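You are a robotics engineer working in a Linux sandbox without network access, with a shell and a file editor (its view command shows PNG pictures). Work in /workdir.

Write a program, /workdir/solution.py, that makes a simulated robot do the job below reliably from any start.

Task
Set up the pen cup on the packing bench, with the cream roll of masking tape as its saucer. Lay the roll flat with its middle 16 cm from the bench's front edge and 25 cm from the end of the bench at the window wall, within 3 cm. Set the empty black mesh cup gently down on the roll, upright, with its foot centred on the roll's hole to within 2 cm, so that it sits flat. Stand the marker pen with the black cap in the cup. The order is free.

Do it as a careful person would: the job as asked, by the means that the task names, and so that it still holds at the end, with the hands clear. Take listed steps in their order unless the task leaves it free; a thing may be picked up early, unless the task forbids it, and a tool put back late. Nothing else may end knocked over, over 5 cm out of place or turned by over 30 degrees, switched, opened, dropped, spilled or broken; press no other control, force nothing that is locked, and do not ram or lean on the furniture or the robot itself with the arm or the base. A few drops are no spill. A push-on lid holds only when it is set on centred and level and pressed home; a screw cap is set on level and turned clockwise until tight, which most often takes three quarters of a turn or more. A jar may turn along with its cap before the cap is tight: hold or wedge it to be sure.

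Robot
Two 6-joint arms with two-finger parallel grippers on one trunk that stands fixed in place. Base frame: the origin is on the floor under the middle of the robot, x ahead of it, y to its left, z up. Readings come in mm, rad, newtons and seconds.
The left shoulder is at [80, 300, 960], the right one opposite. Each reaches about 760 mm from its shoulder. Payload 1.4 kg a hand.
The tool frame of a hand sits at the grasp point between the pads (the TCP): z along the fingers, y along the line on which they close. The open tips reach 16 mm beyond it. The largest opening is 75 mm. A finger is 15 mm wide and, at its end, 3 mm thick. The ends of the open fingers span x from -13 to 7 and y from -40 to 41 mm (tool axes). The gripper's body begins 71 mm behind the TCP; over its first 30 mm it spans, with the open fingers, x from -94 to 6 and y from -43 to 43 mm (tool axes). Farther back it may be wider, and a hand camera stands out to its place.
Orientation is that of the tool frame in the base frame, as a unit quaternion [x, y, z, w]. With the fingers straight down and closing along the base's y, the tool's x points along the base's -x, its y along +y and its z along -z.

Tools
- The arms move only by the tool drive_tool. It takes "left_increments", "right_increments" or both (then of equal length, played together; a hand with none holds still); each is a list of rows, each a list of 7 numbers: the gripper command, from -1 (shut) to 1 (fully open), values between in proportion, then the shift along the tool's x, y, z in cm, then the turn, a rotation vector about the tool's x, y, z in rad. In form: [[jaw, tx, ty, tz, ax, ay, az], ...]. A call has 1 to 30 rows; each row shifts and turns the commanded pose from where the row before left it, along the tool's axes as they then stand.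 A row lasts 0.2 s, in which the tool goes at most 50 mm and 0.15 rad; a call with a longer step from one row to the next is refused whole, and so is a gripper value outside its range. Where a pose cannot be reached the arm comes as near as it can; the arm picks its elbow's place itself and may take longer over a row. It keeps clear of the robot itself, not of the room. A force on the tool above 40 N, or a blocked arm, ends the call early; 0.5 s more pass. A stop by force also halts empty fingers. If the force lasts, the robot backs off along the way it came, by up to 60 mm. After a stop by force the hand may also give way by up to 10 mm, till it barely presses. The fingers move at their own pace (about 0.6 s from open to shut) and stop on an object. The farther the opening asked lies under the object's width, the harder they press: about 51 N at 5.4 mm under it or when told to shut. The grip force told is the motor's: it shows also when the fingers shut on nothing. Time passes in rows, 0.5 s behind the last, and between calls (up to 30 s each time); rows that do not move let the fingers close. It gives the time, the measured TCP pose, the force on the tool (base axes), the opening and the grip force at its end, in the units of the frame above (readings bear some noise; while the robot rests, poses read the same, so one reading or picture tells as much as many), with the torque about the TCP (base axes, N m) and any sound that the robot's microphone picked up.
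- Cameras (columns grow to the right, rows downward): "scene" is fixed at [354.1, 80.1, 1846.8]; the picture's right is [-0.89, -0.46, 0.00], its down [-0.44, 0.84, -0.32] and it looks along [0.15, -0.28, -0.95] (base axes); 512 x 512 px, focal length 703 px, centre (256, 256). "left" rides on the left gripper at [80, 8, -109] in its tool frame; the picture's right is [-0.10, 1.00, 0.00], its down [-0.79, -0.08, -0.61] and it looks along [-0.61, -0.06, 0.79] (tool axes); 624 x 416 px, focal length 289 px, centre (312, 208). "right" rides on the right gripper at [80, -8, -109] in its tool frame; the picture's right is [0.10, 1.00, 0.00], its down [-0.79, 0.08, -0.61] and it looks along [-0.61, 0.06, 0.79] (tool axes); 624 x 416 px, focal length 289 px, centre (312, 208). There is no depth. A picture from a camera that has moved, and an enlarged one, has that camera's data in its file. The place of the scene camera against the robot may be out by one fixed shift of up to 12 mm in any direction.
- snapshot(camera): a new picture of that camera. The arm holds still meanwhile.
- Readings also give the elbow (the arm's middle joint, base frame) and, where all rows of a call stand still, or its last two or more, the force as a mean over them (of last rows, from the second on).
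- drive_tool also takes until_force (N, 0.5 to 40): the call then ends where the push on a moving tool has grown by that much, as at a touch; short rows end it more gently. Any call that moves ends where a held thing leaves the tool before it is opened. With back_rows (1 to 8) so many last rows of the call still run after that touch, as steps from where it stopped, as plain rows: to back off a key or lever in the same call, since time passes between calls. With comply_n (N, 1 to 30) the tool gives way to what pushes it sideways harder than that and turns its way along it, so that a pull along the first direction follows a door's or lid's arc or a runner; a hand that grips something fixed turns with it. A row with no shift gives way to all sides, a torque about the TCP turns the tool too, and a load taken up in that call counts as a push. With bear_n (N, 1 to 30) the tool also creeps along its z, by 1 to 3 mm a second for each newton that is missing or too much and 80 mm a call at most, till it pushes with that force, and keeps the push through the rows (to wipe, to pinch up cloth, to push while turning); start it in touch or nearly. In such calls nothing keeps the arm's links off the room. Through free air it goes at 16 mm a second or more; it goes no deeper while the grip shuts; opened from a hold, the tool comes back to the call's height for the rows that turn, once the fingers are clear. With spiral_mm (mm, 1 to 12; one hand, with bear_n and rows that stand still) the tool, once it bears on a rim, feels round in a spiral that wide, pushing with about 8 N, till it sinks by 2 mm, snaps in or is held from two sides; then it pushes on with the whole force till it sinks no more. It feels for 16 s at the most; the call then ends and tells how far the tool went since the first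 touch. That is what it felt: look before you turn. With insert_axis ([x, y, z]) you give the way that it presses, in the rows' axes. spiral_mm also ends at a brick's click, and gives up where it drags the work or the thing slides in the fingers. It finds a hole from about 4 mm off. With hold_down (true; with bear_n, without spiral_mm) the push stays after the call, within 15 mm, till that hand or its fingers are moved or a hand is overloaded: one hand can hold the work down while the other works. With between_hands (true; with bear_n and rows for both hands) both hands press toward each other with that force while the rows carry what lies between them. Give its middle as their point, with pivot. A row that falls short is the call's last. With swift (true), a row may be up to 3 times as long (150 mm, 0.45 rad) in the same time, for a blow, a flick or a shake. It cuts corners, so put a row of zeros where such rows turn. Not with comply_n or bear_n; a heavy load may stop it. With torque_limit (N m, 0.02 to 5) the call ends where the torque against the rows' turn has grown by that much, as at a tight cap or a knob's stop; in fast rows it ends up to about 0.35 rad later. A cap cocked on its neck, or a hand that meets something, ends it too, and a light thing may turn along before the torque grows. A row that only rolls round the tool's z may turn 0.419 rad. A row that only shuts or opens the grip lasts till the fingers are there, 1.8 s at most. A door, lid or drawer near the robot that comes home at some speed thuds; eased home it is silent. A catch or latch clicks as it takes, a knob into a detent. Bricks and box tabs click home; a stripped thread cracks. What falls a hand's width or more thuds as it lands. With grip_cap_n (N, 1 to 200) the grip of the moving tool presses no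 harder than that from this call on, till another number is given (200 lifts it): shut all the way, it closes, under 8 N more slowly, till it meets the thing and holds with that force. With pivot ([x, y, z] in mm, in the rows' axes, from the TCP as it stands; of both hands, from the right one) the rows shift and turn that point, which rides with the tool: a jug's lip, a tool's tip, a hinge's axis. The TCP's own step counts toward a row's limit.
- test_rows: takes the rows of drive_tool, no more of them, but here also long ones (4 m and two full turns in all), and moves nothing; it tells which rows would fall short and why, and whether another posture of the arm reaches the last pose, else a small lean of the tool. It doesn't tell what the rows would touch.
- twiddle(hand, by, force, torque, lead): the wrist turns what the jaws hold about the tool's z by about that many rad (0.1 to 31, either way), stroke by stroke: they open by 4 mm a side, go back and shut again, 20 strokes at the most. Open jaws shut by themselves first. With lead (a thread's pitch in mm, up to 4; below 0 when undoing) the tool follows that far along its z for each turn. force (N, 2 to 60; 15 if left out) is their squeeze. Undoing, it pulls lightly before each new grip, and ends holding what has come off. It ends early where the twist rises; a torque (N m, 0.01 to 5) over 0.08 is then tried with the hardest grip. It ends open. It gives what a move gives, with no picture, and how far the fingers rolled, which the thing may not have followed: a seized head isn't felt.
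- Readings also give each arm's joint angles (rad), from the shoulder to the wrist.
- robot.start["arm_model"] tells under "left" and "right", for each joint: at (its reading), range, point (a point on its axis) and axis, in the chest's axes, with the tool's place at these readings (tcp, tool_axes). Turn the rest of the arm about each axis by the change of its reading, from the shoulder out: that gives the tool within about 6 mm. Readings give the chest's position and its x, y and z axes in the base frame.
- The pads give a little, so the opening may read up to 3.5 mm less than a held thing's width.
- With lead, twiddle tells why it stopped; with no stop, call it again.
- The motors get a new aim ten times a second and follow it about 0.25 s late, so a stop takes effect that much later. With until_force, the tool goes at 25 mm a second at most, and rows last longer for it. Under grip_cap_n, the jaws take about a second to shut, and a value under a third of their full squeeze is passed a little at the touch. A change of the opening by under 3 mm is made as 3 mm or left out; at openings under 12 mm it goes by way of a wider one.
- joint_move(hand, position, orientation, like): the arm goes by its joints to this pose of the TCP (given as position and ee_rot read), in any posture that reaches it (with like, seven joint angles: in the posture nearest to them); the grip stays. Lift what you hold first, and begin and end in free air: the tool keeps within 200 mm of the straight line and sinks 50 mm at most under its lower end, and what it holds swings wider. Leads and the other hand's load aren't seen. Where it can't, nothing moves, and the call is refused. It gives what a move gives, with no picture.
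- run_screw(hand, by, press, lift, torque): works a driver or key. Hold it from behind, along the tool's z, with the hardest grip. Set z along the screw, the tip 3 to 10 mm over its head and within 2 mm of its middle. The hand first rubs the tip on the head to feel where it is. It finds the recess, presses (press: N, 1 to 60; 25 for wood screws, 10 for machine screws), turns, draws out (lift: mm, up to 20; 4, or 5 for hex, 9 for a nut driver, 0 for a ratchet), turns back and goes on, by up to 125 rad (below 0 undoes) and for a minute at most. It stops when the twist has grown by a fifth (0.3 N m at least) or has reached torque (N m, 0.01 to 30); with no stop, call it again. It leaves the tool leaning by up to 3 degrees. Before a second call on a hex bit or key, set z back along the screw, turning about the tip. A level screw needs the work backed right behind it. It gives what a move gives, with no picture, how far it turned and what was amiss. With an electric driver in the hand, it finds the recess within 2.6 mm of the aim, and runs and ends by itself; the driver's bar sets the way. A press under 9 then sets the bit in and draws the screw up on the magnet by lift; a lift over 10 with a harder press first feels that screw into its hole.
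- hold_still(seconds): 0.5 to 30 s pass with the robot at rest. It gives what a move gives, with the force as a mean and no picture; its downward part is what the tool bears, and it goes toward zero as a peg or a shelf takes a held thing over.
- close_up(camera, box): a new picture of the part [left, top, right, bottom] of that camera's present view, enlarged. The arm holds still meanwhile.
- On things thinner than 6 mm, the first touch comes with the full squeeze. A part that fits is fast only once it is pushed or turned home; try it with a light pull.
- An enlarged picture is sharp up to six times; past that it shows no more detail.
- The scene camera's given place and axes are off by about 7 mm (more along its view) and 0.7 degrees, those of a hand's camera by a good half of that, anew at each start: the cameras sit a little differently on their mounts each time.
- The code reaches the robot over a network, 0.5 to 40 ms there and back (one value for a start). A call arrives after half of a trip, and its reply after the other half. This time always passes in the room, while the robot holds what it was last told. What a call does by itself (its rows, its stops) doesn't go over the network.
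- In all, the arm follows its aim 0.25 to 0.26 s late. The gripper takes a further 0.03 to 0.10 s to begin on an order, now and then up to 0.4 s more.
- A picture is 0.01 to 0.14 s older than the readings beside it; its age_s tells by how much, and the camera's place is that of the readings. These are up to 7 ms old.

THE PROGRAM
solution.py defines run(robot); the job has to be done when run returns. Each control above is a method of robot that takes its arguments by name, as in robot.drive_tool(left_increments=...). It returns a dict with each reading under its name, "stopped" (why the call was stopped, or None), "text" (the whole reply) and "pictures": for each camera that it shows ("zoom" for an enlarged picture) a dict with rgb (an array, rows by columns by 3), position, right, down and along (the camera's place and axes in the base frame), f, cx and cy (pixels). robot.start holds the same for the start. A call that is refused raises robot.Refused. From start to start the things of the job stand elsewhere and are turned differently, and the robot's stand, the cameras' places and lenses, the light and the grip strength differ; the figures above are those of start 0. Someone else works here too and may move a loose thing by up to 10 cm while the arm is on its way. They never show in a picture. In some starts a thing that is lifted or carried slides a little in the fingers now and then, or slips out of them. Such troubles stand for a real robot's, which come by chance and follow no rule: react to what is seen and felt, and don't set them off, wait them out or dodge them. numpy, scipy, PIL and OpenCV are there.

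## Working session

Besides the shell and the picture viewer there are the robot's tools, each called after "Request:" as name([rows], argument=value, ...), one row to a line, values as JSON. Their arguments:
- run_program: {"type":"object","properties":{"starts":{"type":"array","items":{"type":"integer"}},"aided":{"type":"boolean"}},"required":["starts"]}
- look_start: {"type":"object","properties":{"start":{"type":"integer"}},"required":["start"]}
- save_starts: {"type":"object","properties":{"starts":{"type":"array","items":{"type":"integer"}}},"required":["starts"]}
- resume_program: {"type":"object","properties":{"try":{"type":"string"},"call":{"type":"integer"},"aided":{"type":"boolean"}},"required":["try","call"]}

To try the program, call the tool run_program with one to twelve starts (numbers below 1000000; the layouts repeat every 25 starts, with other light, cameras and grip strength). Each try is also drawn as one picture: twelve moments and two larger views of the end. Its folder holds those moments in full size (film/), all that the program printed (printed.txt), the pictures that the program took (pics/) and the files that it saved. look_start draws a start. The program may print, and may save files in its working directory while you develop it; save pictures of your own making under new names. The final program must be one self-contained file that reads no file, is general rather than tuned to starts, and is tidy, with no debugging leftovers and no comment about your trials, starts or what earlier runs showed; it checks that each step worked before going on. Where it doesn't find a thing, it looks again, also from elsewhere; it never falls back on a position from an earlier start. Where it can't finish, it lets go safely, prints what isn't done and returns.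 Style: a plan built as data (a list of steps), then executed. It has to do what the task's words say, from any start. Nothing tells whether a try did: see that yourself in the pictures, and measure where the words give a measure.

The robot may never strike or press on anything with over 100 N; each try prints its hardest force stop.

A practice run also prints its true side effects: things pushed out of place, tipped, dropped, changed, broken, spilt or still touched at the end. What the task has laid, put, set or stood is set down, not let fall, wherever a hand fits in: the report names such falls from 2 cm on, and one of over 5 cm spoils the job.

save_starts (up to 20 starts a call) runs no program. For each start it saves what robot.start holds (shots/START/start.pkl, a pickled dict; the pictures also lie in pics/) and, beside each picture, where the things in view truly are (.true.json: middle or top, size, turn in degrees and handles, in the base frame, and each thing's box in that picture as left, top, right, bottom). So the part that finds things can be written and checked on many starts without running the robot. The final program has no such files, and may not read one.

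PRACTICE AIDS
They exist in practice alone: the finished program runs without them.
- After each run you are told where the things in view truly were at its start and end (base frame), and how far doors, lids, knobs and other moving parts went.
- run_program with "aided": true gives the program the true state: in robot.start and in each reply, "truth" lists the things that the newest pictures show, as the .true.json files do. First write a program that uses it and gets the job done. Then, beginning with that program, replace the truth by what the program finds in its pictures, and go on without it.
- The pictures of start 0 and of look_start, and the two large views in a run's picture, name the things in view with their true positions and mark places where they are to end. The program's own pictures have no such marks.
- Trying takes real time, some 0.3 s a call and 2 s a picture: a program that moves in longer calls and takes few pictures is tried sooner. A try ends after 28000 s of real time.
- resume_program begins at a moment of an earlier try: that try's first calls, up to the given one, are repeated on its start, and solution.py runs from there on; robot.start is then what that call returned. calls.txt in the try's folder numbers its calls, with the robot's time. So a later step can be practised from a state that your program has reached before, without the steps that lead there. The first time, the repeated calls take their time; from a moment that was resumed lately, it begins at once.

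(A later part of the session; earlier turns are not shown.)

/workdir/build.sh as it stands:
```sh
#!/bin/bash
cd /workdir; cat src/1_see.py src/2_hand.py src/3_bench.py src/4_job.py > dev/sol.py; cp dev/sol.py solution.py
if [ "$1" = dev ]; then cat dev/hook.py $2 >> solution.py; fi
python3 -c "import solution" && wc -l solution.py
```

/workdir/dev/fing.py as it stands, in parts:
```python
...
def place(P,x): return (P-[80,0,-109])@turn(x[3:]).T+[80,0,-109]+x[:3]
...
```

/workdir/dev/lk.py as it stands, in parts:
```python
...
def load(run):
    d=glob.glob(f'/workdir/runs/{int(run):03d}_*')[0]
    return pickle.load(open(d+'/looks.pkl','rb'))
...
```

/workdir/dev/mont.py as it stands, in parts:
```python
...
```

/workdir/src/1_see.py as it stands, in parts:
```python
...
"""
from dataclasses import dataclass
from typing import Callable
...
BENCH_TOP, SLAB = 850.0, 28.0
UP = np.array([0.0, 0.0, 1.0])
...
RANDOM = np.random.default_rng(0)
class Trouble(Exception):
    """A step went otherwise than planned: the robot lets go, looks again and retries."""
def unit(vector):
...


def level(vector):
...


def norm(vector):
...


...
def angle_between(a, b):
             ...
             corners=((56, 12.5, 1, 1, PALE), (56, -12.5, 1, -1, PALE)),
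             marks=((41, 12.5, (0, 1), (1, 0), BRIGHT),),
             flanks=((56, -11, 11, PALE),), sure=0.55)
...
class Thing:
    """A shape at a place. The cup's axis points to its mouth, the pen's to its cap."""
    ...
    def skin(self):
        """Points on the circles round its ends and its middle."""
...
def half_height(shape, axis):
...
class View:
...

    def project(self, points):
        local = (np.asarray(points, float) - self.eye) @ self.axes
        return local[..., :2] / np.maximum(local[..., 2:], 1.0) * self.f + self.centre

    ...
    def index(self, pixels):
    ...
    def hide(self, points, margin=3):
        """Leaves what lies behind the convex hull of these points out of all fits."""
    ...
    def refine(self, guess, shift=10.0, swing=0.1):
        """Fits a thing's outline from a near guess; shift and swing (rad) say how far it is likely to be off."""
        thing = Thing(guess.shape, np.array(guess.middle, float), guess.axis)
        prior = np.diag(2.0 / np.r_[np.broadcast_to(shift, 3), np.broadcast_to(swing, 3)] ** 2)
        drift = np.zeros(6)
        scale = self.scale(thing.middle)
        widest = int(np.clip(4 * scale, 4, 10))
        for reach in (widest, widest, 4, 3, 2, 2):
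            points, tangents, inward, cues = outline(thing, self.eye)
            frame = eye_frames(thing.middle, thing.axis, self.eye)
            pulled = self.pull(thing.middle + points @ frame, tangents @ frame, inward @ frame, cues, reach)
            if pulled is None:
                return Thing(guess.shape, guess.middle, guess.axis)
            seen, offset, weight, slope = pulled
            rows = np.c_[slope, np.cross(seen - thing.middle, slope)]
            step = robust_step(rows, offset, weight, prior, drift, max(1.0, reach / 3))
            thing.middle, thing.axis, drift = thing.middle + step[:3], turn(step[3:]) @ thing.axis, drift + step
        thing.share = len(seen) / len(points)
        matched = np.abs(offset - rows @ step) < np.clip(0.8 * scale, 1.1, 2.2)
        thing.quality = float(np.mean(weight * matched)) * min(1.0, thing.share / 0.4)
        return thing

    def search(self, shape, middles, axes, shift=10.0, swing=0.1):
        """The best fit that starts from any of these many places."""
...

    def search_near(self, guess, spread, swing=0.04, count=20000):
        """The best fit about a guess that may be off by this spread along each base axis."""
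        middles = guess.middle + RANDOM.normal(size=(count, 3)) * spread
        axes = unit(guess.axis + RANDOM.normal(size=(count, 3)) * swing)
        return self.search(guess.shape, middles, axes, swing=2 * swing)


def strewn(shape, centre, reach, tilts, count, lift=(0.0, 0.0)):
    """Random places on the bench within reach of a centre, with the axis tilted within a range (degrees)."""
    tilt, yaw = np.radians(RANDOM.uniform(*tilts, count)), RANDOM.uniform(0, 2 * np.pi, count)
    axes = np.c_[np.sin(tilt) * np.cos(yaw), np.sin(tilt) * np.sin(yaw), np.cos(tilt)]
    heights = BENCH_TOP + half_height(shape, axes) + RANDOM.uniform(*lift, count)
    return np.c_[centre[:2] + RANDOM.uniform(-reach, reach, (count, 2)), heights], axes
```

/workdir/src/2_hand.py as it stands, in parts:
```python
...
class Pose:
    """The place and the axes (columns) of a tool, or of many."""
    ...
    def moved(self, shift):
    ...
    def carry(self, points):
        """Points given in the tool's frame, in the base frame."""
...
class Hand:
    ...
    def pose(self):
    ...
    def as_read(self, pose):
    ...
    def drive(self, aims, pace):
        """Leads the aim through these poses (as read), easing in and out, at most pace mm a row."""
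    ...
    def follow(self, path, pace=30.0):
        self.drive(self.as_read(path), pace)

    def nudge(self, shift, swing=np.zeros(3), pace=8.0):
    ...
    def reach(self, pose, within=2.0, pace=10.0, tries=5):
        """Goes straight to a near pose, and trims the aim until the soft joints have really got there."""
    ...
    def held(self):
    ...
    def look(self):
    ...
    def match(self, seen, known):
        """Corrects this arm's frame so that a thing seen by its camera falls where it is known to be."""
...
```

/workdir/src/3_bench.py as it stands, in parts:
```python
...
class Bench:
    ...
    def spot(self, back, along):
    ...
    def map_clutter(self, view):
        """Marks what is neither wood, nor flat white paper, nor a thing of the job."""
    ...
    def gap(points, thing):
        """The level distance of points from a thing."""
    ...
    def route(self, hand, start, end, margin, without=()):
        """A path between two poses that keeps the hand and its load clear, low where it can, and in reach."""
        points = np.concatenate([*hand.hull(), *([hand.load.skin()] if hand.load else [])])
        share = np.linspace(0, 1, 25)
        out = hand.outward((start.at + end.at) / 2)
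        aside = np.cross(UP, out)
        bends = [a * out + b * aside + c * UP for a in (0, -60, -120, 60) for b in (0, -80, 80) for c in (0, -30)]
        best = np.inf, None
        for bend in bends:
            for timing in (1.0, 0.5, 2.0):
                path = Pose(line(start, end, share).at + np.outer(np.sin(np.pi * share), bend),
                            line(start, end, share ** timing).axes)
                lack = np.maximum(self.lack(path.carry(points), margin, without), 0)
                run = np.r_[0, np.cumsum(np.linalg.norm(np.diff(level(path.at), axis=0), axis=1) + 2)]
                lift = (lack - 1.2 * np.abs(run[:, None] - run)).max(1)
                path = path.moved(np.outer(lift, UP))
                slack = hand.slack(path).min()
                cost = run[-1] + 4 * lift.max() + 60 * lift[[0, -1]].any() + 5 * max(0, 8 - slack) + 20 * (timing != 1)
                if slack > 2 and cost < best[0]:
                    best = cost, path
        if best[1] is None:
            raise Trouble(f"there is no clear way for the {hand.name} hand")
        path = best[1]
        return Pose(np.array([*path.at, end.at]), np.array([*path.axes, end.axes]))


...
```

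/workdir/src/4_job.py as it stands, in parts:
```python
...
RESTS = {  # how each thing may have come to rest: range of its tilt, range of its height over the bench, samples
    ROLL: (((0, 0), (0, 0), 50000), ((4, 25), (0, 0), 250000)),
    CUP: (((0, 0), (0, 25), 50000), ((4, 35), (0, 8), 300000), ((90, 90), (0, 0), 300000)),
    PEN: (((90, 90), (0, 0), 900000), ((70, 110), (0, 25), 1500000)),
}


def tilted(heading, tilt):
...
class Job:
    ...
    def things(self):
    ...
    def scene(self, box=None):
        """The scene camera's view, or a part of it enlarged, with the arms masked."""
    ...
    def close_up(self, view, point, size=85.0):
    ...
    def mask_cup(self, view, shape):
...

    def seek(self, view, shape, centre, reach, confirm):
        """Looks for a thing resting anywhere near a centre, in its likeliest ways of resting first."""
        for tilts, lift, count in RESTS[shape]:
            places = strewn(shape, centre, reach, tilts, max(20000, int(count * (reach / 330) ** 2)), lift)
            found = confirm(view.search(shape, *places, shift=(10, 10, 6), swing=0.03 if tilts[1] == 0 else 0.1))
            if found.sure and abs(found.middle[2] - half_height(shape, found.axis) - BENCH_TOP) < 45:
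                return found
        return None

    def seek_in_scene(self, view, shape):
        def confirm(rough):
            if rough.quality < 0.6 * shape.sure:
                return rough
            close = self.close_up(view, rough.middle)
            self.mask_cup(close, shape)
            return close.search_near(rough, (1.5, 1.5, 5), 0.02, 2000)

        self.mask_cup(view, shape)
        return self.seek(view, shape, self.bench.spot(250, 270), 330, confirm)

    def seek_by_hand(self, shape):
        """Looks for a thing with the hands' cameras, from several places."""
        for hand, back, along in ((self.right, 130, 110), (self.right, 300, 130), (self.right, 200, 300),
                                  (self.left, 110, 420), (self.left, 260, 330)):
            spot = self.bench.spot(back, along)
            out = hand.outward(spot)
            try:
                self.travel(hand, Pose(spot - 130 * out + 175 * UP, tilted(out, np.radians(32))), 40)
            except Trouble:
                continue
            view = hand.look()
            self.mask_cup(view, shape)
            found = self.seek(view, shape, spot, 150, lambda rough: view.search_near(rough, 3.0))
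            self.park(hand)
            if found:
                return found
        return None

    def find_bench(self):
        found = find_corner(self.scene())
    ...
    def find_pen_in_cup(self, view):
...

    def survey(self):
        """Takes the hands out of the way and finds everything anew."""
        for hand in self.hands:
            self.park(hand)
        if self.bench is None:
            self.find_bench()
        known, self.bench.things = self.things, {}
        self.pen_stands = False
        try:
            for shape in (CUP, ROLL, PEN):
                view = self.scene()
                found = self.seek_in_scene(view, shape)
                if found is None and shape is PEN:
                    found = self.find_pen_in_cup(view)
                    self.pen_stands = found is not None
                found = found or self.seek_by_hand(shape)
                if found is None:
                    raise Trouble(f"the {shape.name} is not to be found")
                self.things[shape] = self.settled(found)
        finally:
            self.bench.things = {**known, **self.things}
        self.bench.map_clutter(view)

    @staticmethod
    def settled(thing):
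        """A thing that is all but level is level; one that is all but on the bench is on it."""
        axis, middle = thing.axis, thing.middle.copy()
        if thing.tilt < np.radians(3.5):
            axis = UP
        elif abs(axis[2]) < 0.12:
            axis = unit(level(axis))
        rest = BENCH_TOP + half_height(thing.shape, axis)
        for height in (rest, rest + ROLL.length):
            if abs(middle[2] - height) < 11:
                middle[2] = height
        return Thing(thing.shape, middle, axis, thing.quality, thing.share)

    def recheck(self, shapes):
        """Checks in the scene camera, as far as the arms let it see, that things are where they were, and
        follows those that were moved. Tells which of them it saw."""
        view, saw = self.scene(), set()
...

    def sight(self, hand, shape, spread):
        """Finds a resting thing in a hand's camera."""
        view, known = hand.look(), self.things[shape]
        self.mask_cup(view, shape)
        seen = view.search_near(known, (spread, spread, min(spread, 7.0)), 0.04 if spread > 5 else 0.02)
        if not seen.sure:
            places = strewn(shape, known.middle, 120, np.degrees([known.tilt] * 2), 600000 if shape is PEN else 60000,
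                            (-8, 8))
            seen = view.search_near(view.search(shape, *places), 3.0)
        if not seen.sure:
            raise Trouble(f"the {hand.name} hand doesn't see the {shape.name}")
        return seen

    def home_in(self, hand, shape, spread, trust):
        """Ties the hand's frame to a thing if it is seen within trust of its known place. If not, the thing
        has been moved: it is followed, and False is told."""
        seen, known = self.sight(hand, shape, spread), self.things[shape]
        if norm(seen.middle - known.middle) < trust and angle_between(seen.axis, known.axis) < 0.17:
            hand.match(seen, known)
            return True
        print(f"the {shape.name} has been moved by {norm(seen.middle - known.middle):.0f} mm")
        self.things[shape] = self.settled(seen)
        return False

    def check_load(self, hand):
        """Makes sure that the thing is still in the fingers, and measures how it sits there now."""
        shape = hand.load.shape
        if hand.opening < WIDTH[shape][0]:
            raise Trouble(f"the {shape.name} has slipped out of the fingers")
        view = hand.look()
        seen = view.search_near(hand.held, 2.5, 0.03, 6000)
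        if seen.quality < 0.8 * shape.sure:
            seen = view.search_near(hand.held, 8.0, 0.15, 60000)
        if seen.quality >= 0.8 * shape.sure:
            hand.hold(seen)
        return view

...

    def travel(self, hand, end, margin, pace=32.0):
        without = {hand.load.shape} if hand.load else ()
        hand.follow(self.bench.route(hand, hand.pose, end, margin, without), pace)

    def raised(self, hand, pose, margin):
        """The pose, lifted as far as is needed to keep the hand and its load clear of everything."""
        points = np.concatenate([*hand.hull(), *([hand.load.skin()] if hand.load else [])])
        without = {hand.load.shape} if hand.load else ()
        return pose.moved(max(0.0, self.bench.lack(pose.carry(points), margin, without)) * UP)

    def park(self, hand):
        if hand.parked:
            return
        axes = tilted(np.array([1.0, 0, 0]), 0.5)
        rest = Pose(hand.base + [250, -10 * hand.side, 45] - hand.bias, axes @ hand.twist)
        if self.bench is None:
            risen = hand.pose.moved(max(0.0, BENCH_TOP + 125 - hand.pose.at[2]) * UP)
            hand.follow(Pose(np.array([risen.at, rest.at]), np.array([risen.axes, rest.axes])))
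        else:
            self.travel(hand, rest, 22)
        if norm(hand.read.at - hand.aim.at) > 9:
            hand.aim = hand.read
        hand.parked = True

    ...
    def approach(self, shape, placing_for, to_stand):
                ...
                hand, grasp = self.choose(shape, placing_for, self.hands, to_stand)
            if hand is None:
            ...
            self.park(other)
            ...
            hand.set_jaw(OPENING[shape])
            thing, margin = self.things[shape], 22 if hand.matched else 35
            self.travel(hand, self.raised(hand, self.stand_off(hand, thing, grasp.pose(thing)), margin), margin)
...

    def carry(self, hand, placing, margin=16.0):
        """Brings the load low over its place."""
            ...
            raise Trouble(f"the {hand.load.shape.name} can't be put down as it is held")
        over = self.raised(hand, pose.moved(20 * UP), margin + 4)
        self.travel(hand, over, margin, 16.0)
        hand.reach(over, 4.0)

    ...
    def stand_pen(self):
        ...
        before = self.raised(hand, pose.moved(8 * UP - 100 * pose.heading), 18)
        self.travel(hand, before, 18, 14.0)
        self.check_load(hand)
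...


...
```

View /workdir/view/a.png

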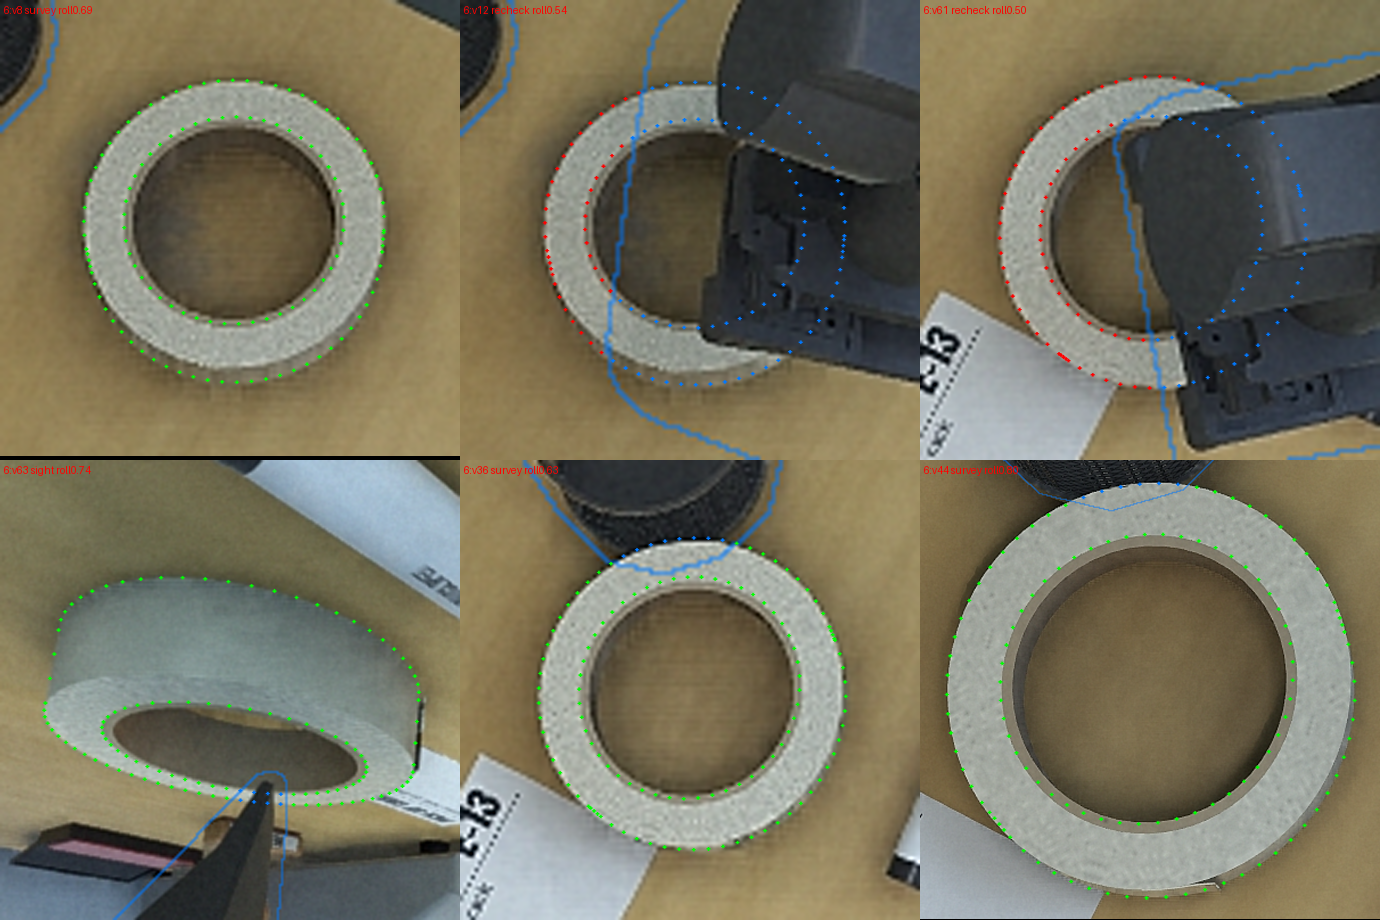

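```bash
cd /workdir; python3 - <<'E'
s=open('src/1_see.py').read()
s=s.replace("marks=((41, 12.5,","marks=((40.7, 12.5,")
s=s.replace("np.clip(0.8 * scale, 1.1, 2.2)","np.clip(0.8 * scale, 1.25, 2.2)")
old=s[s.index("    def search_near("):s.index("def strewn(")]
new='''    def search_near(self, guess, spread, swing=0.04, count=20000):
        """The best fit about a guess that may be off by this spread along, and this swing about, each base axis."""
        middles = guess.middle + RANDOM.normal(size=(count, 3)) * spread
        axes = unit(guess.axis + np.cross(RANDOM.normal(size=(count, 3)) * swing, guess.axis))
        return self.search(guess.shape, middles, axes, swing=2 * np.array(swing))


'''
s=s.replace(old,new)
open('src/1_see.py','w').write(s)

s=open('src/2_hand.py').read()
s=s.replace('''        self.drive(self.as_read(path), pace)
''','''        """Goes along a path; the aim's present lead over the tool fades out on the way."""
        lead = np.outer(np.linspace(1, 0, len(path.at)), self.aim.at - self.read.at)
        self.drive(self.as_read(path).moved(lead), pace)
''')
open('src/2_hand.py','w').write(s)

s=open('src/4_job.py').read()
s=s.replace('''    PEN: (((90, 90), (0, 0), 900000), ((70, 110), (0, 25), 1500000)),
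}
''','''    PEN: (((90, 90), (0, 0), 900000), ((70, 110), (0, 25), 1500000)),
}
LEVEL, ANY_WAY = (0.001, 0.001, 0.05), 0.05
''')
old=s[s.index("    def seek(self"):s.index("    def seek_by_hand(")]
new='''    def seek_in_scene(self, view, shape):
        """Looks for a thing anywhere on the bench, and measures it in an enlarged picture."""
        self.mask_cup(view, shape)
        best = Thing(shape, np.zeros(3), UP)
        for tilts, lift, count in RESTS[shape]:
            swing = np.array(LEVEL if tilts[0] == tilts[1] else ANY_WAY)
            places = strewn(shape, self.bench.spot(250, 270), 330, tilts, count, lift)
            rough = view.search(shape, *places, shift=(10, 10, 6), swing=2 * swing)
            if rough.quality > 0.6 * shape.sure:
                close = self.close_up(view, rough.middle)
                self.mask_cup(close, shape)
                found = close.search_near(rough, (1.5, 1.5, 5), swing, 2000)
                if found.quality > best.quality + 0.08:
                    best = found
            if best.quality > 0.78:
                break
        return best if best.sure else None

'''
s=s.replace(old,new)
s=s.replace('''            view = hand.look()
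            self.mask_cup(view, shape)
            found = self.seek(view, shape, spot, 150, lambda rough: view.search_near(rough, 3.0))
            self.park(hand)
            if found:
                return found
        return None
''','''            view = hand.look()
            self.mask_cup(view, shape)
            self.park(hand)
            for tilts, lift, count in RESTS[shape]:
                found = view.search_near(view.search(shape, *strewn(shape, spot, 150, tilts, count // 2, lift)), 3.0)
                if found.quality > shape.sure + 0.1 and abs(found.top - BENCH_TOP) < 160:
                    return found
        return None
''')
old=s[s.index("    def survey(self):"):s.index("    def sight(self")]
new='''    def survey(self):
        """Takes the hands out of the way and finds everything anew."""
        for hand in self.hands:
            self.park(hand)
        if self.bench is None:
            self.find_bench()
        known, self.bench.things = self.things, {}
        self.pen_stands = False
        view = self.scene()
        try:
            for shape in (CUP, ROLL, PEN):
                found = self.seek_in_scene(view.copy(), shape)
                if shape is PEN and not (found and self.bench.gap(found.middle, self.things[CUP]) > 0):
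                    found = self.find_pen_in_cup(view)
                    self.pen_stands = found is not None
                found = found or self.seek_by_hand(shape)
                if found is None:
                    raise Trouble(f"the {shape.name} is not to be found")
                self.things[shape] = found
            for shape in (ROLL, CUP, PEN):
                self.settle(self.things[shape], view.eye)
        finally:
            self.bench.things = {**known, **self.things}
        self.bench.map_clutter(view)

    def settle(self, thing, eye=None):
        """Notes a thing's place. One that is all but level is level, and as high as what bears it: that is
        surer than its size in a picture, so it is moved to that height along the line from the eye."""
        axis, middle, roll = thing.axis, thing.middle, self.things[ROLL]
        if thing.tilt < 0.06 or abs(axis[2]) < 0.1:
            axis = UP if thing.tilt < 0.06 else unit(level(axis))
            on_roll = thing.shape is not ROLL and self.bench.gap(middle, roll) < -8
            rise = BENCH_TOP + on_roll * ROLL.length + half_height(thing.shape, axis) - middle[2]
            middle = middle + rise * (UP if eye is None else (eye - middle) / (eye - middle)[2])
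        self.things[thing.shape] = Thing(thing.shape, middle, axis)

    def recheck(self, shapes):
        """Checks in the scene camera, as far as the arms let it see, that things are where they were, and
        follows those that were moved. Tells which of them it saw."""
        view, saw = self.scene(), set()
        for hand in self.hands:
            if hand.load:
                view.hide(hand.held.skin(), 5)
        for shape in (shape for shape in (CUP, PEN, ROLL) if shape in shapes):
            if CUP in shapes:
                self.mask_cup(view, shape)
            known, swing = self.things[shape], 2 * np.array(LEVEL)
            fit = view.refine(known, (5, 5, 0.5), swing)
            if fit.quality < shape.sure + 0.15:
                tilts, lift = np.degrees([known.tilt] * 2), (0, 25 * (shape is CUP))
                places = strewn(shape, known.middle, 125, tilts, 200000 if shape is PEN else 30000, lift)
                other = view.search(shape, *places, shift=(10, 10, 2), swing=swing)
                if other.quality > max(shape.sure + 0.1, fit.quality + 0.2) and other.share > 0.4:
                    fit = other
            if fit.sure:
                saw.add(shape)
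                if norm(fit.middle - known.middle) > 6 or angle_between(fit.axis, known.axis) > 0.1:
                    print(f"the {shape.name} has been moved by {norm(fit.middle - known.middle):.0f} mm")
                    self.settle(fit, view.eye)
            elif fit.share > 0.7 and fit.quality < 0.6 * shape.sure:
                raise Trouble(f"the {shape.name} is no longer where it was")
        return saw

'''
s=s.replace(old,new)
old=s[s.index("        if norm(seen.middle - known.middle) < trust and"):s.index("    def check_load(")]
new='''        stays = norm(level(seen.middle - known.middle)) < trust and angle_between(seen.axis, known.axis) < 0.17
        if not stays:
            print(f"the {shape.name} has been moved by {norm(seen.middle - known.middle):.0f} mm")
            self.settle(seen)
        hand.match(seen, self.things[shape])
        return stays

'''
s=s.replace(old,new)
old=s[s.index("    def travel(self"):s.index("    def raised(")]
new='''    def travel(self, hand, end, margin, pace=32.0):
        without = {hand.load.shape} if hand.load else ()
        for share in (1.0, 0.75, 0.55):
            path = self.bench.route(hand, hand.pose, end, share * margin, without)
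            if path:
                hand.follow(path, pace)
                return
        raise Trouble(f"there is no clear way for the {hand.name} hand")

'''
s=s.replace(old,new)
s=s.replace("    def carry(self, hand, placing, margin=16.0):","    def carry(self, hand, placing):")
s=s.replace('''        over = self.raised(hand, pose.moved(20 * UP), margin + 4)
        self.travel(hand, over, margin, 16.0)''','''        over = self.raised(hand, pose.moved(30 * UP), 20)
        self.travel(hand, over, 30, 16.0)''')
s=s.replace("self.travel(hand, before, 18, 14.0)","self.travel(hand, before, 28, 14.0)").replace("self.travel(hand, rest, 22)","self.travel(hand, rest, 28)")
s=s.replace("22 if hand.matched else 35","26 if hand.matched else 38")
open('src/4_job.py','w').write(s)

s=open('src/3_bench.py').read()
s=s.replace('''        if best[1] is None:
            raise Trouble(f"there is no clear way for the {hand.name} hand")
        path = best[1]
        return Pose(np.array([*path.at, end.at]), np.array([*path.axes, end.axes]))''','''        path = best[1]
        return path and Pose(np.array([*path.at, end.at]), np.array([*path.axes, end.axes]))''')
s=s.replace("low where it can, and in reach.","low where it can, and in\n        reach; None if there is none.")
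open('src/3_bench.py','w').write(s)

s=open('src/1_see.py').read()
s=s.replace('''    def project(self, points):''','''    def copy(self):
        twin = copy.copy(self)
        twin.hidden = self.hidden.copy()
        return twin

    def project(self, points):''').replace("from dataclasses import","import copy\nfrom dataclasses import")
open('src/1_see.py','w').write(s)
E
./build.sh dev
```

```text
1411 solution.py
```

Request:
run_program(starts=[0,1], aided=true)

```text
start 0: the program ran to its end; ended at 145 s after 131 calls; force stops 0; side effects: none; picture: runs/007_start0/film.png
truly, at the start (base frame, mm): masking tape middle [522.0, -182.0, 862.0], turned -156.0 degrees; pen pot middle [665.0, -205.0, 899.0], turned 38.0 degrees; marker pen middle [406.0, -24.0, 859.0], turned -87.0 degrees; pick-up card middle [530.0, 130.0, 850.0], turned -86.0 degrees; rubber stamp middle [690.0, 150.0, 889.0], turned -82.0 degrees; top drawer middle [611.0, 30.0, 641.0], slid to 0.0 (shut 0.0, open 328.0); parcel scale middle [805.0, 400.0, 1060.0], turned -90.0 degrees
truly, at the end (base frame, mm): masking tape middle [555.0, -49.0, 862.0], turned -141.0 degrees; pen pot middle [559.0, -53.0, 924.0], turned 55.0 degrees; marker pen middle [406.0, -24.0, 859.0], turned -87.0 degrees; pick-up card middle [530.0, 130.0, 850.0], turned -86.0 degrees; parcel scale tare button middle [606.0, 340.0, 914.0], slid to -0.0 (shut 0.0, open 2.0); rubber stamp middle [690.0, 150.0, 889.0], turned -82.0 degrees; top drawer middle [611.0, 30.0, 641.0], slid to 0.0 (shut 0.0, open 328.0)
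truly, parts that move: top drawer slides from 0 (shut) to 328 (open) mm: 0 at the start, 0 to 0 on the way, 0 at the end; parcel scale tare button slides from 0 (shut) to 2 (open) mm: -0 at the start, -0 to -0 on the way, -0 at the end; ink pad lid turns from 0 (shut) to 170 (open) degrees: 170 at the start, 170 to 170 on the way, 170 at the end; second drawer slides from 0 (shut) to 328 (open) mm: 0 at the start, 0 to 0 on the way, 0 at the end
  v36 refine roll d[ 0.2 -0.5  0. ] q0.92 s0.42
      v37 search pen [402.8 -36.5 866.4] [0.0, -1.0, 0.1] q0.87 s0.90
   [95 t97] match: right pen d[-0.8 -0.2  7.4] 6.6deg bias [ 0.9 21.5 13. ] twist [ 1.5 -4.2 -3.8] mounts 5
   [95 t97] choose: right tilt 2 turn 16 side 1
      v38 search pen [402.2 -34.5 857.6] [0.06, -0.99, 0.08] q0.94 s0.76
   [98 t100] match: right pen d[-1.4  1.8 -1.4] 4.7deg bias [-0.9 27.5  8.3] twist [ 1.3 -8.7 -2.5] mounts 5
   [103 t105] reach: miss [1.  1.5 6. ] [ 0.8 -1.  -0.1] lag [ 3.   3.5 -0.4]
   [107 t110] sink: short 8.0 miss [-1.3 -1.   8. ] lag [-1.4 -1.  -3.5]
the fingers met something over the pen
   [113 t118] reach: miss [-4.9 -6.1 -3.1] [ 0.2 -0.  -0.1] lag [2.8 4.3 3.3]
      v39 search cup [556.9 -65.1 915.3] [0.0, -0.0, 1.0] q0.87 s1.00
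      v40 search cup [550.5 -60.6 938.4] [0.0, -0.0, 1.0] q0.74 s1.00
      v39 search cup [556.2 -64.6 917.9] [0.0, -0.0, 1.0] q0.87 s1.00
      v41 search cup [552.3 -62.1 930.1] [0.01, -0.01, 1.0] q0.77 s1.00
      v39 search cup [438.7 -34.2 887.5] [-0.99, -0.11, -0.0] q0.39 s1.00
      v42 search cup [439.9 -41.8 873.7] [-0.99, -0.11, -0.0] q0.22 s1.00
      v39 search roll [551.3 -61.2 863.9] [0.0, 0.0, 1.0] q0.92 s0.42
      v43 search roll [551.4 -61.  861.3] [-0.0, 0.0, 1.0] q1.00 s0.62
      v39 search pen [403.3 -36.5 857.1] [0.06, -1.0, 0.0] q0.99 s1.00
      v44 search pen [403.9 -36.9 852.7] [0.06, -1.0, 0.0] q0.99 s1.00
   [120 t122] survey: corner [ 389.7 -310.2] 0.2 dz -1.3 cup [164.7 246.8] z924 t0 roll [162.3 248.8] z862 t0 pen [ 14.8 274. ] z859 t90 stands False TRUE roll[555, -49, 862]t0 cup[559, -53, 924]t0 pen[406, -24, 859]t0
stand the pen in the cup
   [120 t122] choose: right tilt -2 turn 16 side 1
   [120 t122] choose: right tilt -2 turn 16 side 1
      v45 refine cup d[ 0.9 -0.5  0. ] q0.87 s1.00
      v45 refine pen d[-0.3  0.4  0. ] q0.47 s0.19
      v45 search pen [377.6 -97.3 858.9] [-0.02, -1.0, 0.0] q0.44 s0.32
      v45 refine roll d[ 0.4 -0.5  0. ] q0.92 s0.42
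      v46 search pen [401.6 -38.1 873.5] [0.05, -1.0, 0.03] q0.87 s0.85
   [124 t132] match: right pen d[-2.  -1.9 14.5] 2.0deg bias [-3.  28.2 22.6] twist [  1.2 -10.6  -2.7] mounts 5
   [124 t132] choose: right tilt 26 turn 0 side -1
there is no clear way for the right hand
there is no clear way for the right hand
the right arm can't reach that far
there is no clear way for the right hand
the right arm can't reach that far
not done: stand the pen in the cup
cpu 21.2 calls 131 pics 47

start 1: the program ran to its end; ended at 170 s after 162 calls; force stops 0; side effects: none; picture: runs/007_start1/film.png
truly, at the start (base frame, mm): masking tape middle [393.0, -219.0, 862.0], turned -79.0 degrees; pen pot middle [655.0, -268.0, 899.0], turned -34.0 degrees; marker pen middle [382.0, -38.0, 859.0], turned 95.0 degrees; parcel scale tare button middle [556.0, 290.0, 914.0], slid to -0.0 (shut 0.0, open 2.0); pick-up card middle [480.0, 80.0, 850.0], turned -86.0 degrees; rubber stamp middle [640.0, 100.0, 889.0], turned -82.0 degrees; parcel scale middle [755.0, 350.0, 1060.0], turned -90.0 degrees; top drawer middle [561.0, -20.0, 641.0], slid to 0.0 (shut 0.0, open 328.0)
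truly, at the end (base frame, mm): masking tape middle [505.0, -101.0, 862.0], turned -65.0 degrees; pen pot middle [514.0, -101.0, 924.0], turned -13.0 degrees; marker pen middle [506.0, -102.0, 941.0], turned 19.0 degrees; parcel scale tare button middle [556.0, 290.0, 914.0], slid to -0.0 (shut 0.0, open 2.0); pick-up card middle [480.0, 80.0, 850.0], turned -86.0 degrees; rubber stamp middle [640.0, 100.0, 889.0], turned -82.0 degrees
truly, parts that move: parcel scale tare button slides from 0 (shut) to 2 (open) mm: -0 at the start, -0 to -0 on the way, -0 at the end; top drawer slides from 0 (shut) to 328 (open) mm: 0 at the start, 0 to 0 on the way, 0 at the end; ink pad lid turns from 0 (shut) to 170 (open) degrees: 170 at the start, 170 to 170 on the way, 170 at the end; second drawer slides from 0 (shut) to 328 (open) mm: 0 at the start, 0 to 0 on the way, 0 at the end
: right pen d[-0.8  3.3 -3.2] 0.4deg bias [-4.7 -6.2 -4.8] twist [ 0.1 -5.7 -0.3] mounts 5
   [122 t120] sink: short 3.0 miss [-0.3 -1.2  3. ] lag [-2.6 -4.9 21.6]
   [123 t121] set_jaw: 0 -> 15.5
      v44 search pen [395.  -31.7 880.6] [-0.08, 1.0, -0.02] q1.00 s0.53
   [127 t126] check_load: [46.   0.9 22.1] [0.979, -0.013, 0.203] tilt 91.4 z881 open 15.5 TRUE roll[505, -101, 862]t0 cup[514, -101, 924]t0 pen[388, -36, 881]t5
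      v45 refine cup d[-0.8  0.4 -0. ] q0.67 s1.00
      v46 search pen [ 421.6 -139.7  950.8] [-0.02, -0.01, -1.0] q0.68 s0.50
   [130 t131] check_load: [48.9  0.2 17.1] [0.991, -0.013, 0.133] tilt 178.8 z951 open 15.5 TRUE roll[505, -101, 862]t0 cup[514, -101, 924]t0 pen[415, -147, 938]t90
      v47 search cup [528.8 -91.2 950. ] [-0.11, -0.06, 0.99] q0.57 s0.85
   [131 t131] match: right cup d[ 7.8  5.8 26. ] 7.1deg bias [-3.3 -4.1  6.1] twist [ 0.4  1.3 -1.1] mounts 5
      v48 search pen [ 425.2 -141.  1061.9] [0.07, 0.03, -1.0] q0.39 s0.51
      v48 search pen [ 430.5 -137.5 1062.6] [0.2, 0.09, -0.98] q0.47 s0.54
   [134 t135] check_load: [48.9  0.2 17.1] [0.991, -0.013, 0.133] tilt 177.0 z1061 open 15.5 TRUE roll[505, -101, 862]t0 cup[514, -101, 924]t0 pen[424, -142, 1061]t102
   [151 t157] sink: short 1.4 miss [0.5 0.4 1.4] lag [-0.6  1.7  4.9]
      v49 search cup [524.4 -97.7 902. ] [0.0, -0.0, 1.0] q0.72 s1.00
      v50 search cup [521.6 -97.3 918.8] [0.0, 0.0, 1.0] q0.70 s1.00
      v49 search cup [519.1 -97.3 911.4] [0.1, -0.0, 1.0] q0.69 s1.00
      v51 search cup [523.  -97.4 915.1] [-0.01, 0.0, 1.0] q0.76 s1.00
      v49 search cup [802.   75.7 891.2] [-0.0, -1.0, -0.0] q0.48 s0.83
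      v52 search cup [803.1  75.2 886.7] [-0.0, -1.0, -0.0] q0.27 s0.86
      v49 search roll [511.1 -97.  865.8] [0.0, -0.0, 1.0] q0.81 s0.56
      v53 search roll [511.3 -97.  862.2] [-0.0, 0.0, 1.0] q0.99 s0.67
      v49 search pen [ 802.  -254.   859.2] [1.0, -0.05, -0.0] q0.50 s1.00
      v54 search pen [ 806.9 -256.   846.6] [1.0, -0.04, -0.0] q0.29 s1.00
      v49 search pen [ 811.7 -248.6  887.6] [0.95, -0.09, -0.31] q0.59 s1.00
      v55 search pen [ 813.5 -250.   887.8] [0.96, -0.08, -0.26] q0.27 s1.00
      v56 search pen [516.1 -96.7 935.1] [0.32, 0.1, -0.94] q0.44 s1.00
   [162 t164] survey: corner [ 348.6 -344.7] -0.0 dz -4.4 cup [172.2 247.7] z924 t0 roll [162.6 247.8] z862 t0 pen [167.5 248. ] z935 t160 stands True TRUE roll[505, -101, 862]t0 cup[514, -101, 924]t0 pen[506, -102, 941]t121
all done
cpu 28.0 calls 162 pics 57
```

View /workdir/runs/007_start1/film.png

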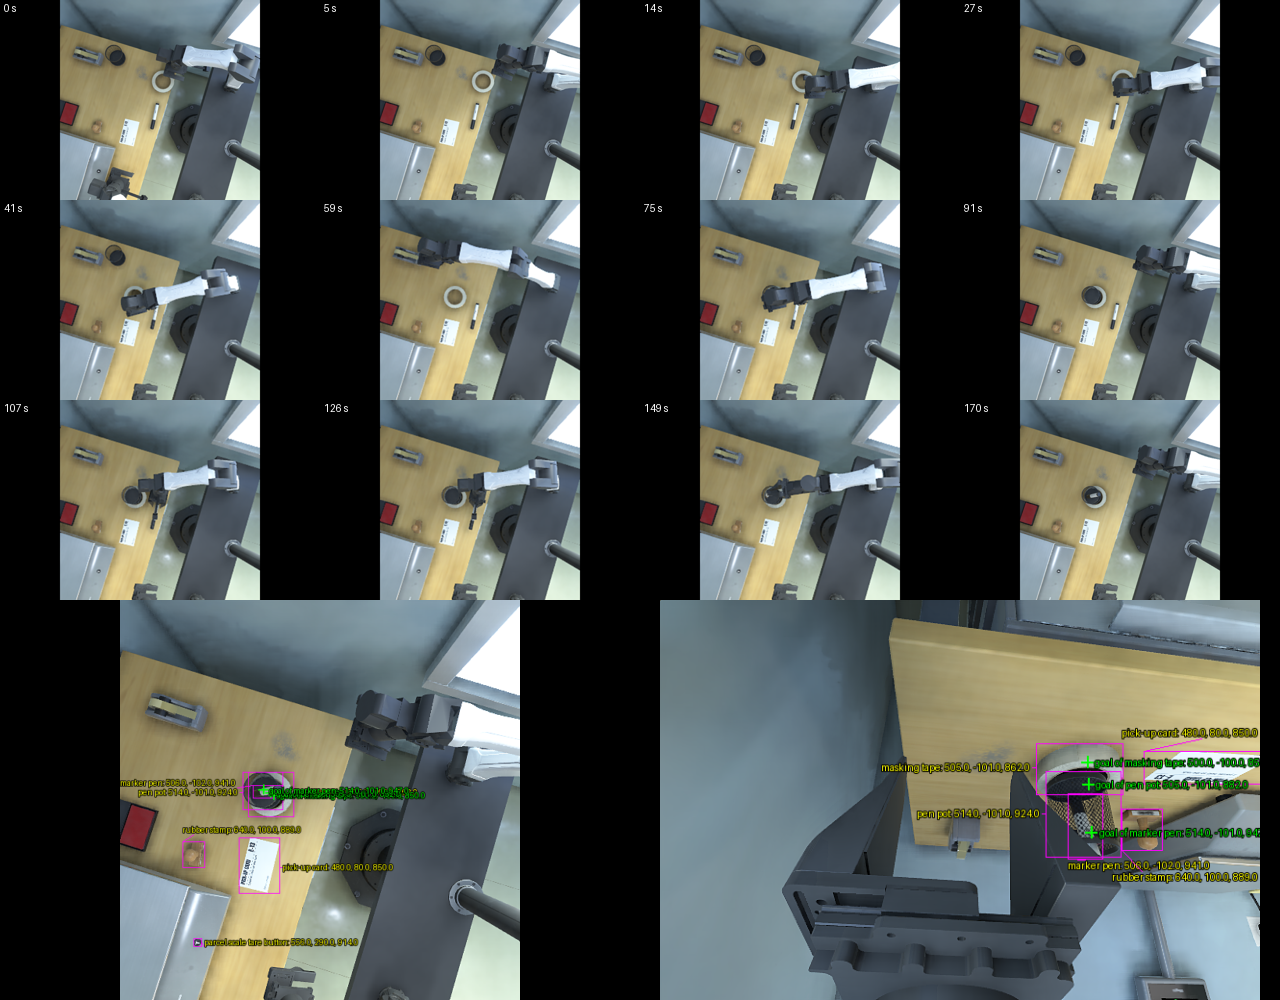

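```bash
cd /workdir; grep -v "^      v" runs/007_start0/printed.txt | cut -c1-230; echo; grep -v "^      v" runs/007_start1/printed.txt | cut -c1-230
```

```text
   [10 t5] survey: corner [ 389.7 -310.2] 0.2 dz -1.3 cup [272.1  93.8] z899 t0 roll [129.8 116.1] z862 t0 pen [ 14.8 274. ] z859 t90 stands False TRUE roll[522, -182, 862]t0 cup[665, -205, 899]t0 pen[406, -24, 859]t0
lay the roll at its place
   [10 t5] choose: right tilt 30 turn 20 side 1
   [14 t12] match: right roll d[ 3.4 15.3  4.1] 2.2deg bias [ 2.2 12.7  3.1] twist [ 1.4  1.5 -0.8] mounts 2
   [14 t12] choose: right tilt 30 turn 20 side 1
   [17 t15] match: right roll d[-1.1  3.8  0.2] 0.1deg bias [ 1.1 16.5  3.3] twist [ 1.4  1.7 -0.8] mounts 3
   [22 t20] sink: short None miss [-1.2  0.9  0.1] lag [0.2 0.7 5.1]
   [23 t20] match: right roll d[ 0.3 -0.5 -0.6] 0.2deg bias [ 1.4 16.   2.6] twist [ 1.3  1.5 -0.7] mounts 4
   [24 t22] set_jaw: 0 -> 18.6
   [27 t25] check_load: [  0.9 -46.5  11.6] [-0.498, 0.008, -0.867] tilt 0.7 z881 open 18.6 TRUE roll[520, -180, 880]t1 cup[665, -205, 899]t0 pen[406, -24, 859]t0
   [30 t28] check_load: [  3.  -46.6  18.8] [-0.484, 0.025, -0.875] tilt 0.7 z884 open 17.7 TRUE roll[553, -51, 883]t1 cup[665, -205, 899]t0 pen[406, -24, 859]t0
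   [38 t34] sink: short 1.7 miss [0.9 0.8 1.7] lag [-0.7  0.2  5.6]
   [46 t42] survey: corner [ 389.7 -310.2] 0.2 dz -1.3 cup [272.   93.8] z899 t0 roll [162.5 248.8] z862 t0 pen [ 14.8 273.9] z859 t90 stands False TRUE roll[555, -49, 862]t0 cup[665, -205, 899]t0 pen[406, -24, 859]t0
set the cup on the roll
   [46 t42] choose: right tilt 44 turn 20 side 1
   [50 t48] match: right cup d[ 3.  -4.8  0.4] 0.4deg bias [ 4.6 10.7  3.3] twist [ 1.6  1.5 -1. ] mounts 5
   [50 t48] choose: right tilt 44 turn 20 side 1
   [53 t52] match: right cup d[-1.7  3.7  1.8] 0.1deg bias [ 2.7 14.4  5.1] twist [ 1.5  1.6 -1. ] mounts 5
   [62 t60] sink: short None miss [-0.  -0.6 -2.1] lag [-0.1  0.3 -7.5]
   [63 t60] match: right cup d[-0.5 -1.   0.7] 0.2deg bias [ 2.1 13.3  5.8] twist [ 1.6  1.8 -1.1] mounts 5
   [64 t62] set_jaw: 0 -> 5.3
   [66 t64] check_load: [ 28.5 -36.3  42.1] [-0.662, -0.014, -0.749] tilt 2.7 z914 open 4.0 TRUE roll[555, -49, 862]t0 cup[668, -202, 914]t3 pen[406, -24, 859]t0
   [71 t70] check_load: [ 27.9 -37.1  42.1] [-0.659, -0.005, -0.753] tilt 0.5 z956 open 4.0 TRUE roll[555, -49, 862]t0 cup[557, -53, 956]t1 pen[406, -24, 859]t0
   [80 t78] sink: short 0.4 miss [0.2 0.2 0.4] lag [ -3.   -1.1 -12.9]
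   [91 t87] survey: corner [ 389.7 -310.2] 0.2 dz -1.3 cup [164.7 246.8] z924 t0 roll [162.3 248.9] z862 t0 pen [ 14.8 274. ] z859 t90 stands False TRUE roll[555, -49, 862]t0 cup[559, -53, 924]t0 pen[406, -24, 859]t0
stand the pen in the cup
   [91 t87] choose: right tilt 2 turn 8 side 1
   [91 t87] choose: right tilt 2 turn 8 side 1
   [95 t97] match: right pen d[-0.8 -0.2  7.4] 6.6deg bias [ 0.9 21.5 13. ] twist [ 1.5 -4.2 -3.8] mounts 5
   [95 t97] choose: right tilt 2 turn 16 side 1
   [98 t100] match: right pen d[-1.4  1.8 -1.4] 4.7deg bias [-0.9 27.5  8.3] twist [ 1.3 -8.7 -2.5] mounts 5
   [103 t105] reach: miss [1.  1.5 6. ] [ 0.8 -1.  -0.1] lag [ 3.   3.5 -0.4]
   [107 t110] sink: short 8.0 miss [-1.3 -1.   8. ] lag [-1.4 -1.  -3.5]
the fingers met something over the pen
   [113 t118] reach: miss [-4.9 -6.1 -3.1] [ 0.2 -0.  -0.1] lag [2.8 4.3 3.3]
   [120 t122] survey: corner [ 389.7 -310.2] 0.2 dz -1.3 cup [164.7 246.8] z924 t0 roll [162.3 248.8] z862 t0 pen [ 14.8 274. ] z859 t90 stands False TRUE roll[555, -49, 862]t0 cup[559, -53, 924]t0 pen[406, -24, 859]t0
stand the pen in the cup
   [120 t122] choose: right tilt -2 turn 16 side 1
   [120 t122] choose: right tilt -2 turn 16 side 1
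   [124 t132] match: right pen d[-2.  -1.9 14.5] 2.0deg bias [-3.  28.2 22.6] twist [  1.2 -10.6  -2.7] mounts 5
   [124 t132] choose: right tilt 26 turn 0 side -1
there is no clear way for the right hand
there is no clear way for the right hand
the right arm can't reach that far
there is no clear way for the right hand
the right arm can't reach that far
not done: stand the pen in the cup
cpu 21.2 calls 131 pics 47

   [12 t5] survey: corner [ 348.6 -344.7] -0.0 dz -4.4 cup [310.8  81.2] z899 t0 roll [ 51.  130.9] z862 t0 pen [ 39.8 310.9] z859 t90 stands False TRUE roll[393, -219, 862]t0 cup[655, -268, 899]t0 pen[382, -38, 859]t0
lay the roll at its place
   [12 t5] choose: right tilt 30 turn 20 side 1
   [16 t14] match: right roll d[-3.3 -2.2  3. ] 1.4deg bias [-4.9 -3.2  1.9] twist [ 0.3  1.4 -0.2] mounts 1
   [16 t14] choose: right tilt 30 turn 20 side 1
   [18 t16] match: right roll d[ 0.3  0.2 -0.3] 0.1deg bias [-4.7 -3.   1.5] twist [ 0.2  1.4 -0.1] mounts 2
   [24 t22] sink: short None miss [ 0.1 -0.   0.2] lag [0.7 1.  3.5]
   [25 t22] match: right roll d[ 0.   0.1 -0.4] 0.2deg bias [-4.7 -2.8  1. ] twist [ 0.1  1.4 -0. ] mounts 3
   [26 t23] set_jaw: 0 -> 17.4
   [29 t27] check_load: [  0.1 -45.9  11.1] [-0.501, 0.012, -0.865] tilt 0.6 z885 open 17.4 TRUE roll[394, -219, 884]t1 cup[655, -268, 899]t0 pen[382, -38, 859]t0
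   [33 t31] check_load: [ -0.3 -46.3  11. ] [-0.503, 0.012, -0.864] tilt 0.3 z892 open 17.4 TRUE roll[503, -103, 891]t0 cup[655, -268, 899]t0 pen[382, -38, 859]t0
   [41 t38] sink: short 1.2 miss [1.7 1.  1.2] lag [-0.6  0.5  2.8]
   [51 t46] survey: corner [ 348.6 -344.7] -0.0 dz -4.4 cup [310.8  81.3] z899 t0 roll [162.7 247.8] z862 t0 pen [ 39.8 310.9] z859 t90 stands False TRUE roll[505, -101, 862]t0 cup[655, -268, 899]t0 pen[382, -38, 859]t0
set the cup on the roll
   [51 t46] choose: right tilt 40 turn 20 side 1
   [55 t54] match: right cup d[ 4.3 -3.8 -0.5] 0.3deg bias [-0.3 -6.1  0.4] twist [-0.2  1.3  0.2] mounts 4
   [55 t54] choose: right tilt 42 turn 10 side 1
   [58 t58] match: right cup d[-1.8  5.8  1.7] 0.3deg bias [-2.  -0.7  2.3] twist [ 0.   1.2 -0. ] mounts 5
   [67 t67] sink: short None miss [-0.6  0.5 -1.8] lag [-1.4 -1.  -8.1]
   [68 t67] match: right cup d[ 0.8 -1.   0.9] 0.6deg bias [-1.6 -1.8  3.1] twist [ 0.1  1.8 -0.1] mounts 5
   [69 t68] set_jaw: 0 -> 4.8
   [71 t70] check_load: [ 26.7 -35.7  35.6] [-0.667, -0.004, -0.745] tilt 0.5 z922 open 4.8 TRUE roll[505, -101, 862]t0 cup[653, -264, 922]t0 pen[382, -38, 859]t0
   [75 t75] check_load: [ 26.9 -35.3  35.2] [-0.666, -0.008, -0.746] tilt 0.4 z952 open 4.8 TRUE roll[505, -101, 862]t0 cup[506, -104, 952]t0 pen[382, -38, 859]t0
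   [85 t84] sink: short 0.2 miss [3.1 0.7 0.2] lag [-1.9 -0.3 -0.4]
   [95 t91] survey: corner [ 348.6 -344.7] -0.0 dz -4.4 cup [172.4 247.7] z924 t0 roll [162.6 247.8] z862 t0 pen [ 39.8 310.9] z859 t90 stands False TRUE roll[505, -101, 862]t0 cup[514, -101, 924]t0 pen[382, -38, 859]t0
stand the pen in the cup
   [95 t91] choose: right tilt 14 turn 0 side 1
   [95 t91] choose: right tilt 14 turn 0 side 1
   [99 t101] match: right pen d[-3.3  1.1 -0.4] 4.7deg bias [-4.5 -7.2  0.1] twist [ 0.2 -2.9 -0.4] mounts 5
   [99 t101] choose: right tilt 10 turn 0 side 1
   [102 t104] match: right pen d[0.3 0.1 0.4] 3.1deg bias [-4.2 -9.6 -1.9] twist [ 0.2 -6.  -0.6] mounts 5
   [115 t115] sink: short None miss [-0.3 -0.4  0.6] lag [-1.5 -0.1 12.6]
   [116 t115] match: right pen d[-0.8  3.3 -3.2] 0.4deg bias [-4.7 -6.2 -4.8] twist [ 0.1 -5.7 -0.3] mounts 5
   [122 t120] sink: short 3.0 miss [-0.3 -1.2  3. ] lag [-2.6 -4.9 21.6]
   [123 t121] set_jaw: 0 -> 15.5
   [127 t126] check_load: [46.   0.9 22.1] [0.979, -0.013, 0.203] tilt 91.4 z881 open 15.5 TRUE roll[505, -101, 862]t0 cup[514, -101, 924]t0 pen[388, -36, 881]t5
   [130 t131] check_load: [48.9  0.2 17.1] [0.991, -0.013, 0.133] tilt 178.8 z951 open 15.5 TRUE roll[505, -101, 862]t0 cup[514, -101, 924]t0 pen[415, -147, 938]t90
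   [131 t131] match: right cup d[ 7.8  5.8 26. ] 7.1deg bias [-3.3 -4.1  6.1] twist [ 0.4  1.3 -1.1] mounts 5
   [134 t135] check_load: [48.9  0.2 17.1] [0.991, -0.013, 0.133] tilt 177.0 z1061 open 15.5 TRUE roll[505, -101, 862]t0 cup[514, -101, 924]t0 pen[424, -142, 1061]t102
   [151 t157] sink: short 1.4 miss [0.5 0.4 1.4] lag [-0.6  1.7  4.9]
   [162 t164] survey: corner [ 348.6 -344.7] -0.0 dz -4.4 cup [172.2 247.7] z924 t0 roll [162.6 247.8] z862 t0 pen [167.5 248. ] z935 t160 stands True TRUE roll[505, -101, 862]t0 cup[514, -101, 924]t0 pen[506, -102, 941]t121
all done
cpu 28.0 calls 162 pics 57
```

```bash
cd /workdir; python3 - <<'E'
s=open('dev/lk.py').read()
s=s.replace("d=glob.glob(f'/workdir/runs/{int(run):03d}_*')[0]","r,_,st=str(run).partition('/'); d=glob.glob(f'/workdir/runs/{int(r):03d}_start{st or \"*\"}')[0]")
open('dev/lk.py','w').write(s)
E
python3 dev/lk.py 7/0 37 38 7/1:43 44 46 48 -z
```

```text
(no output)
```

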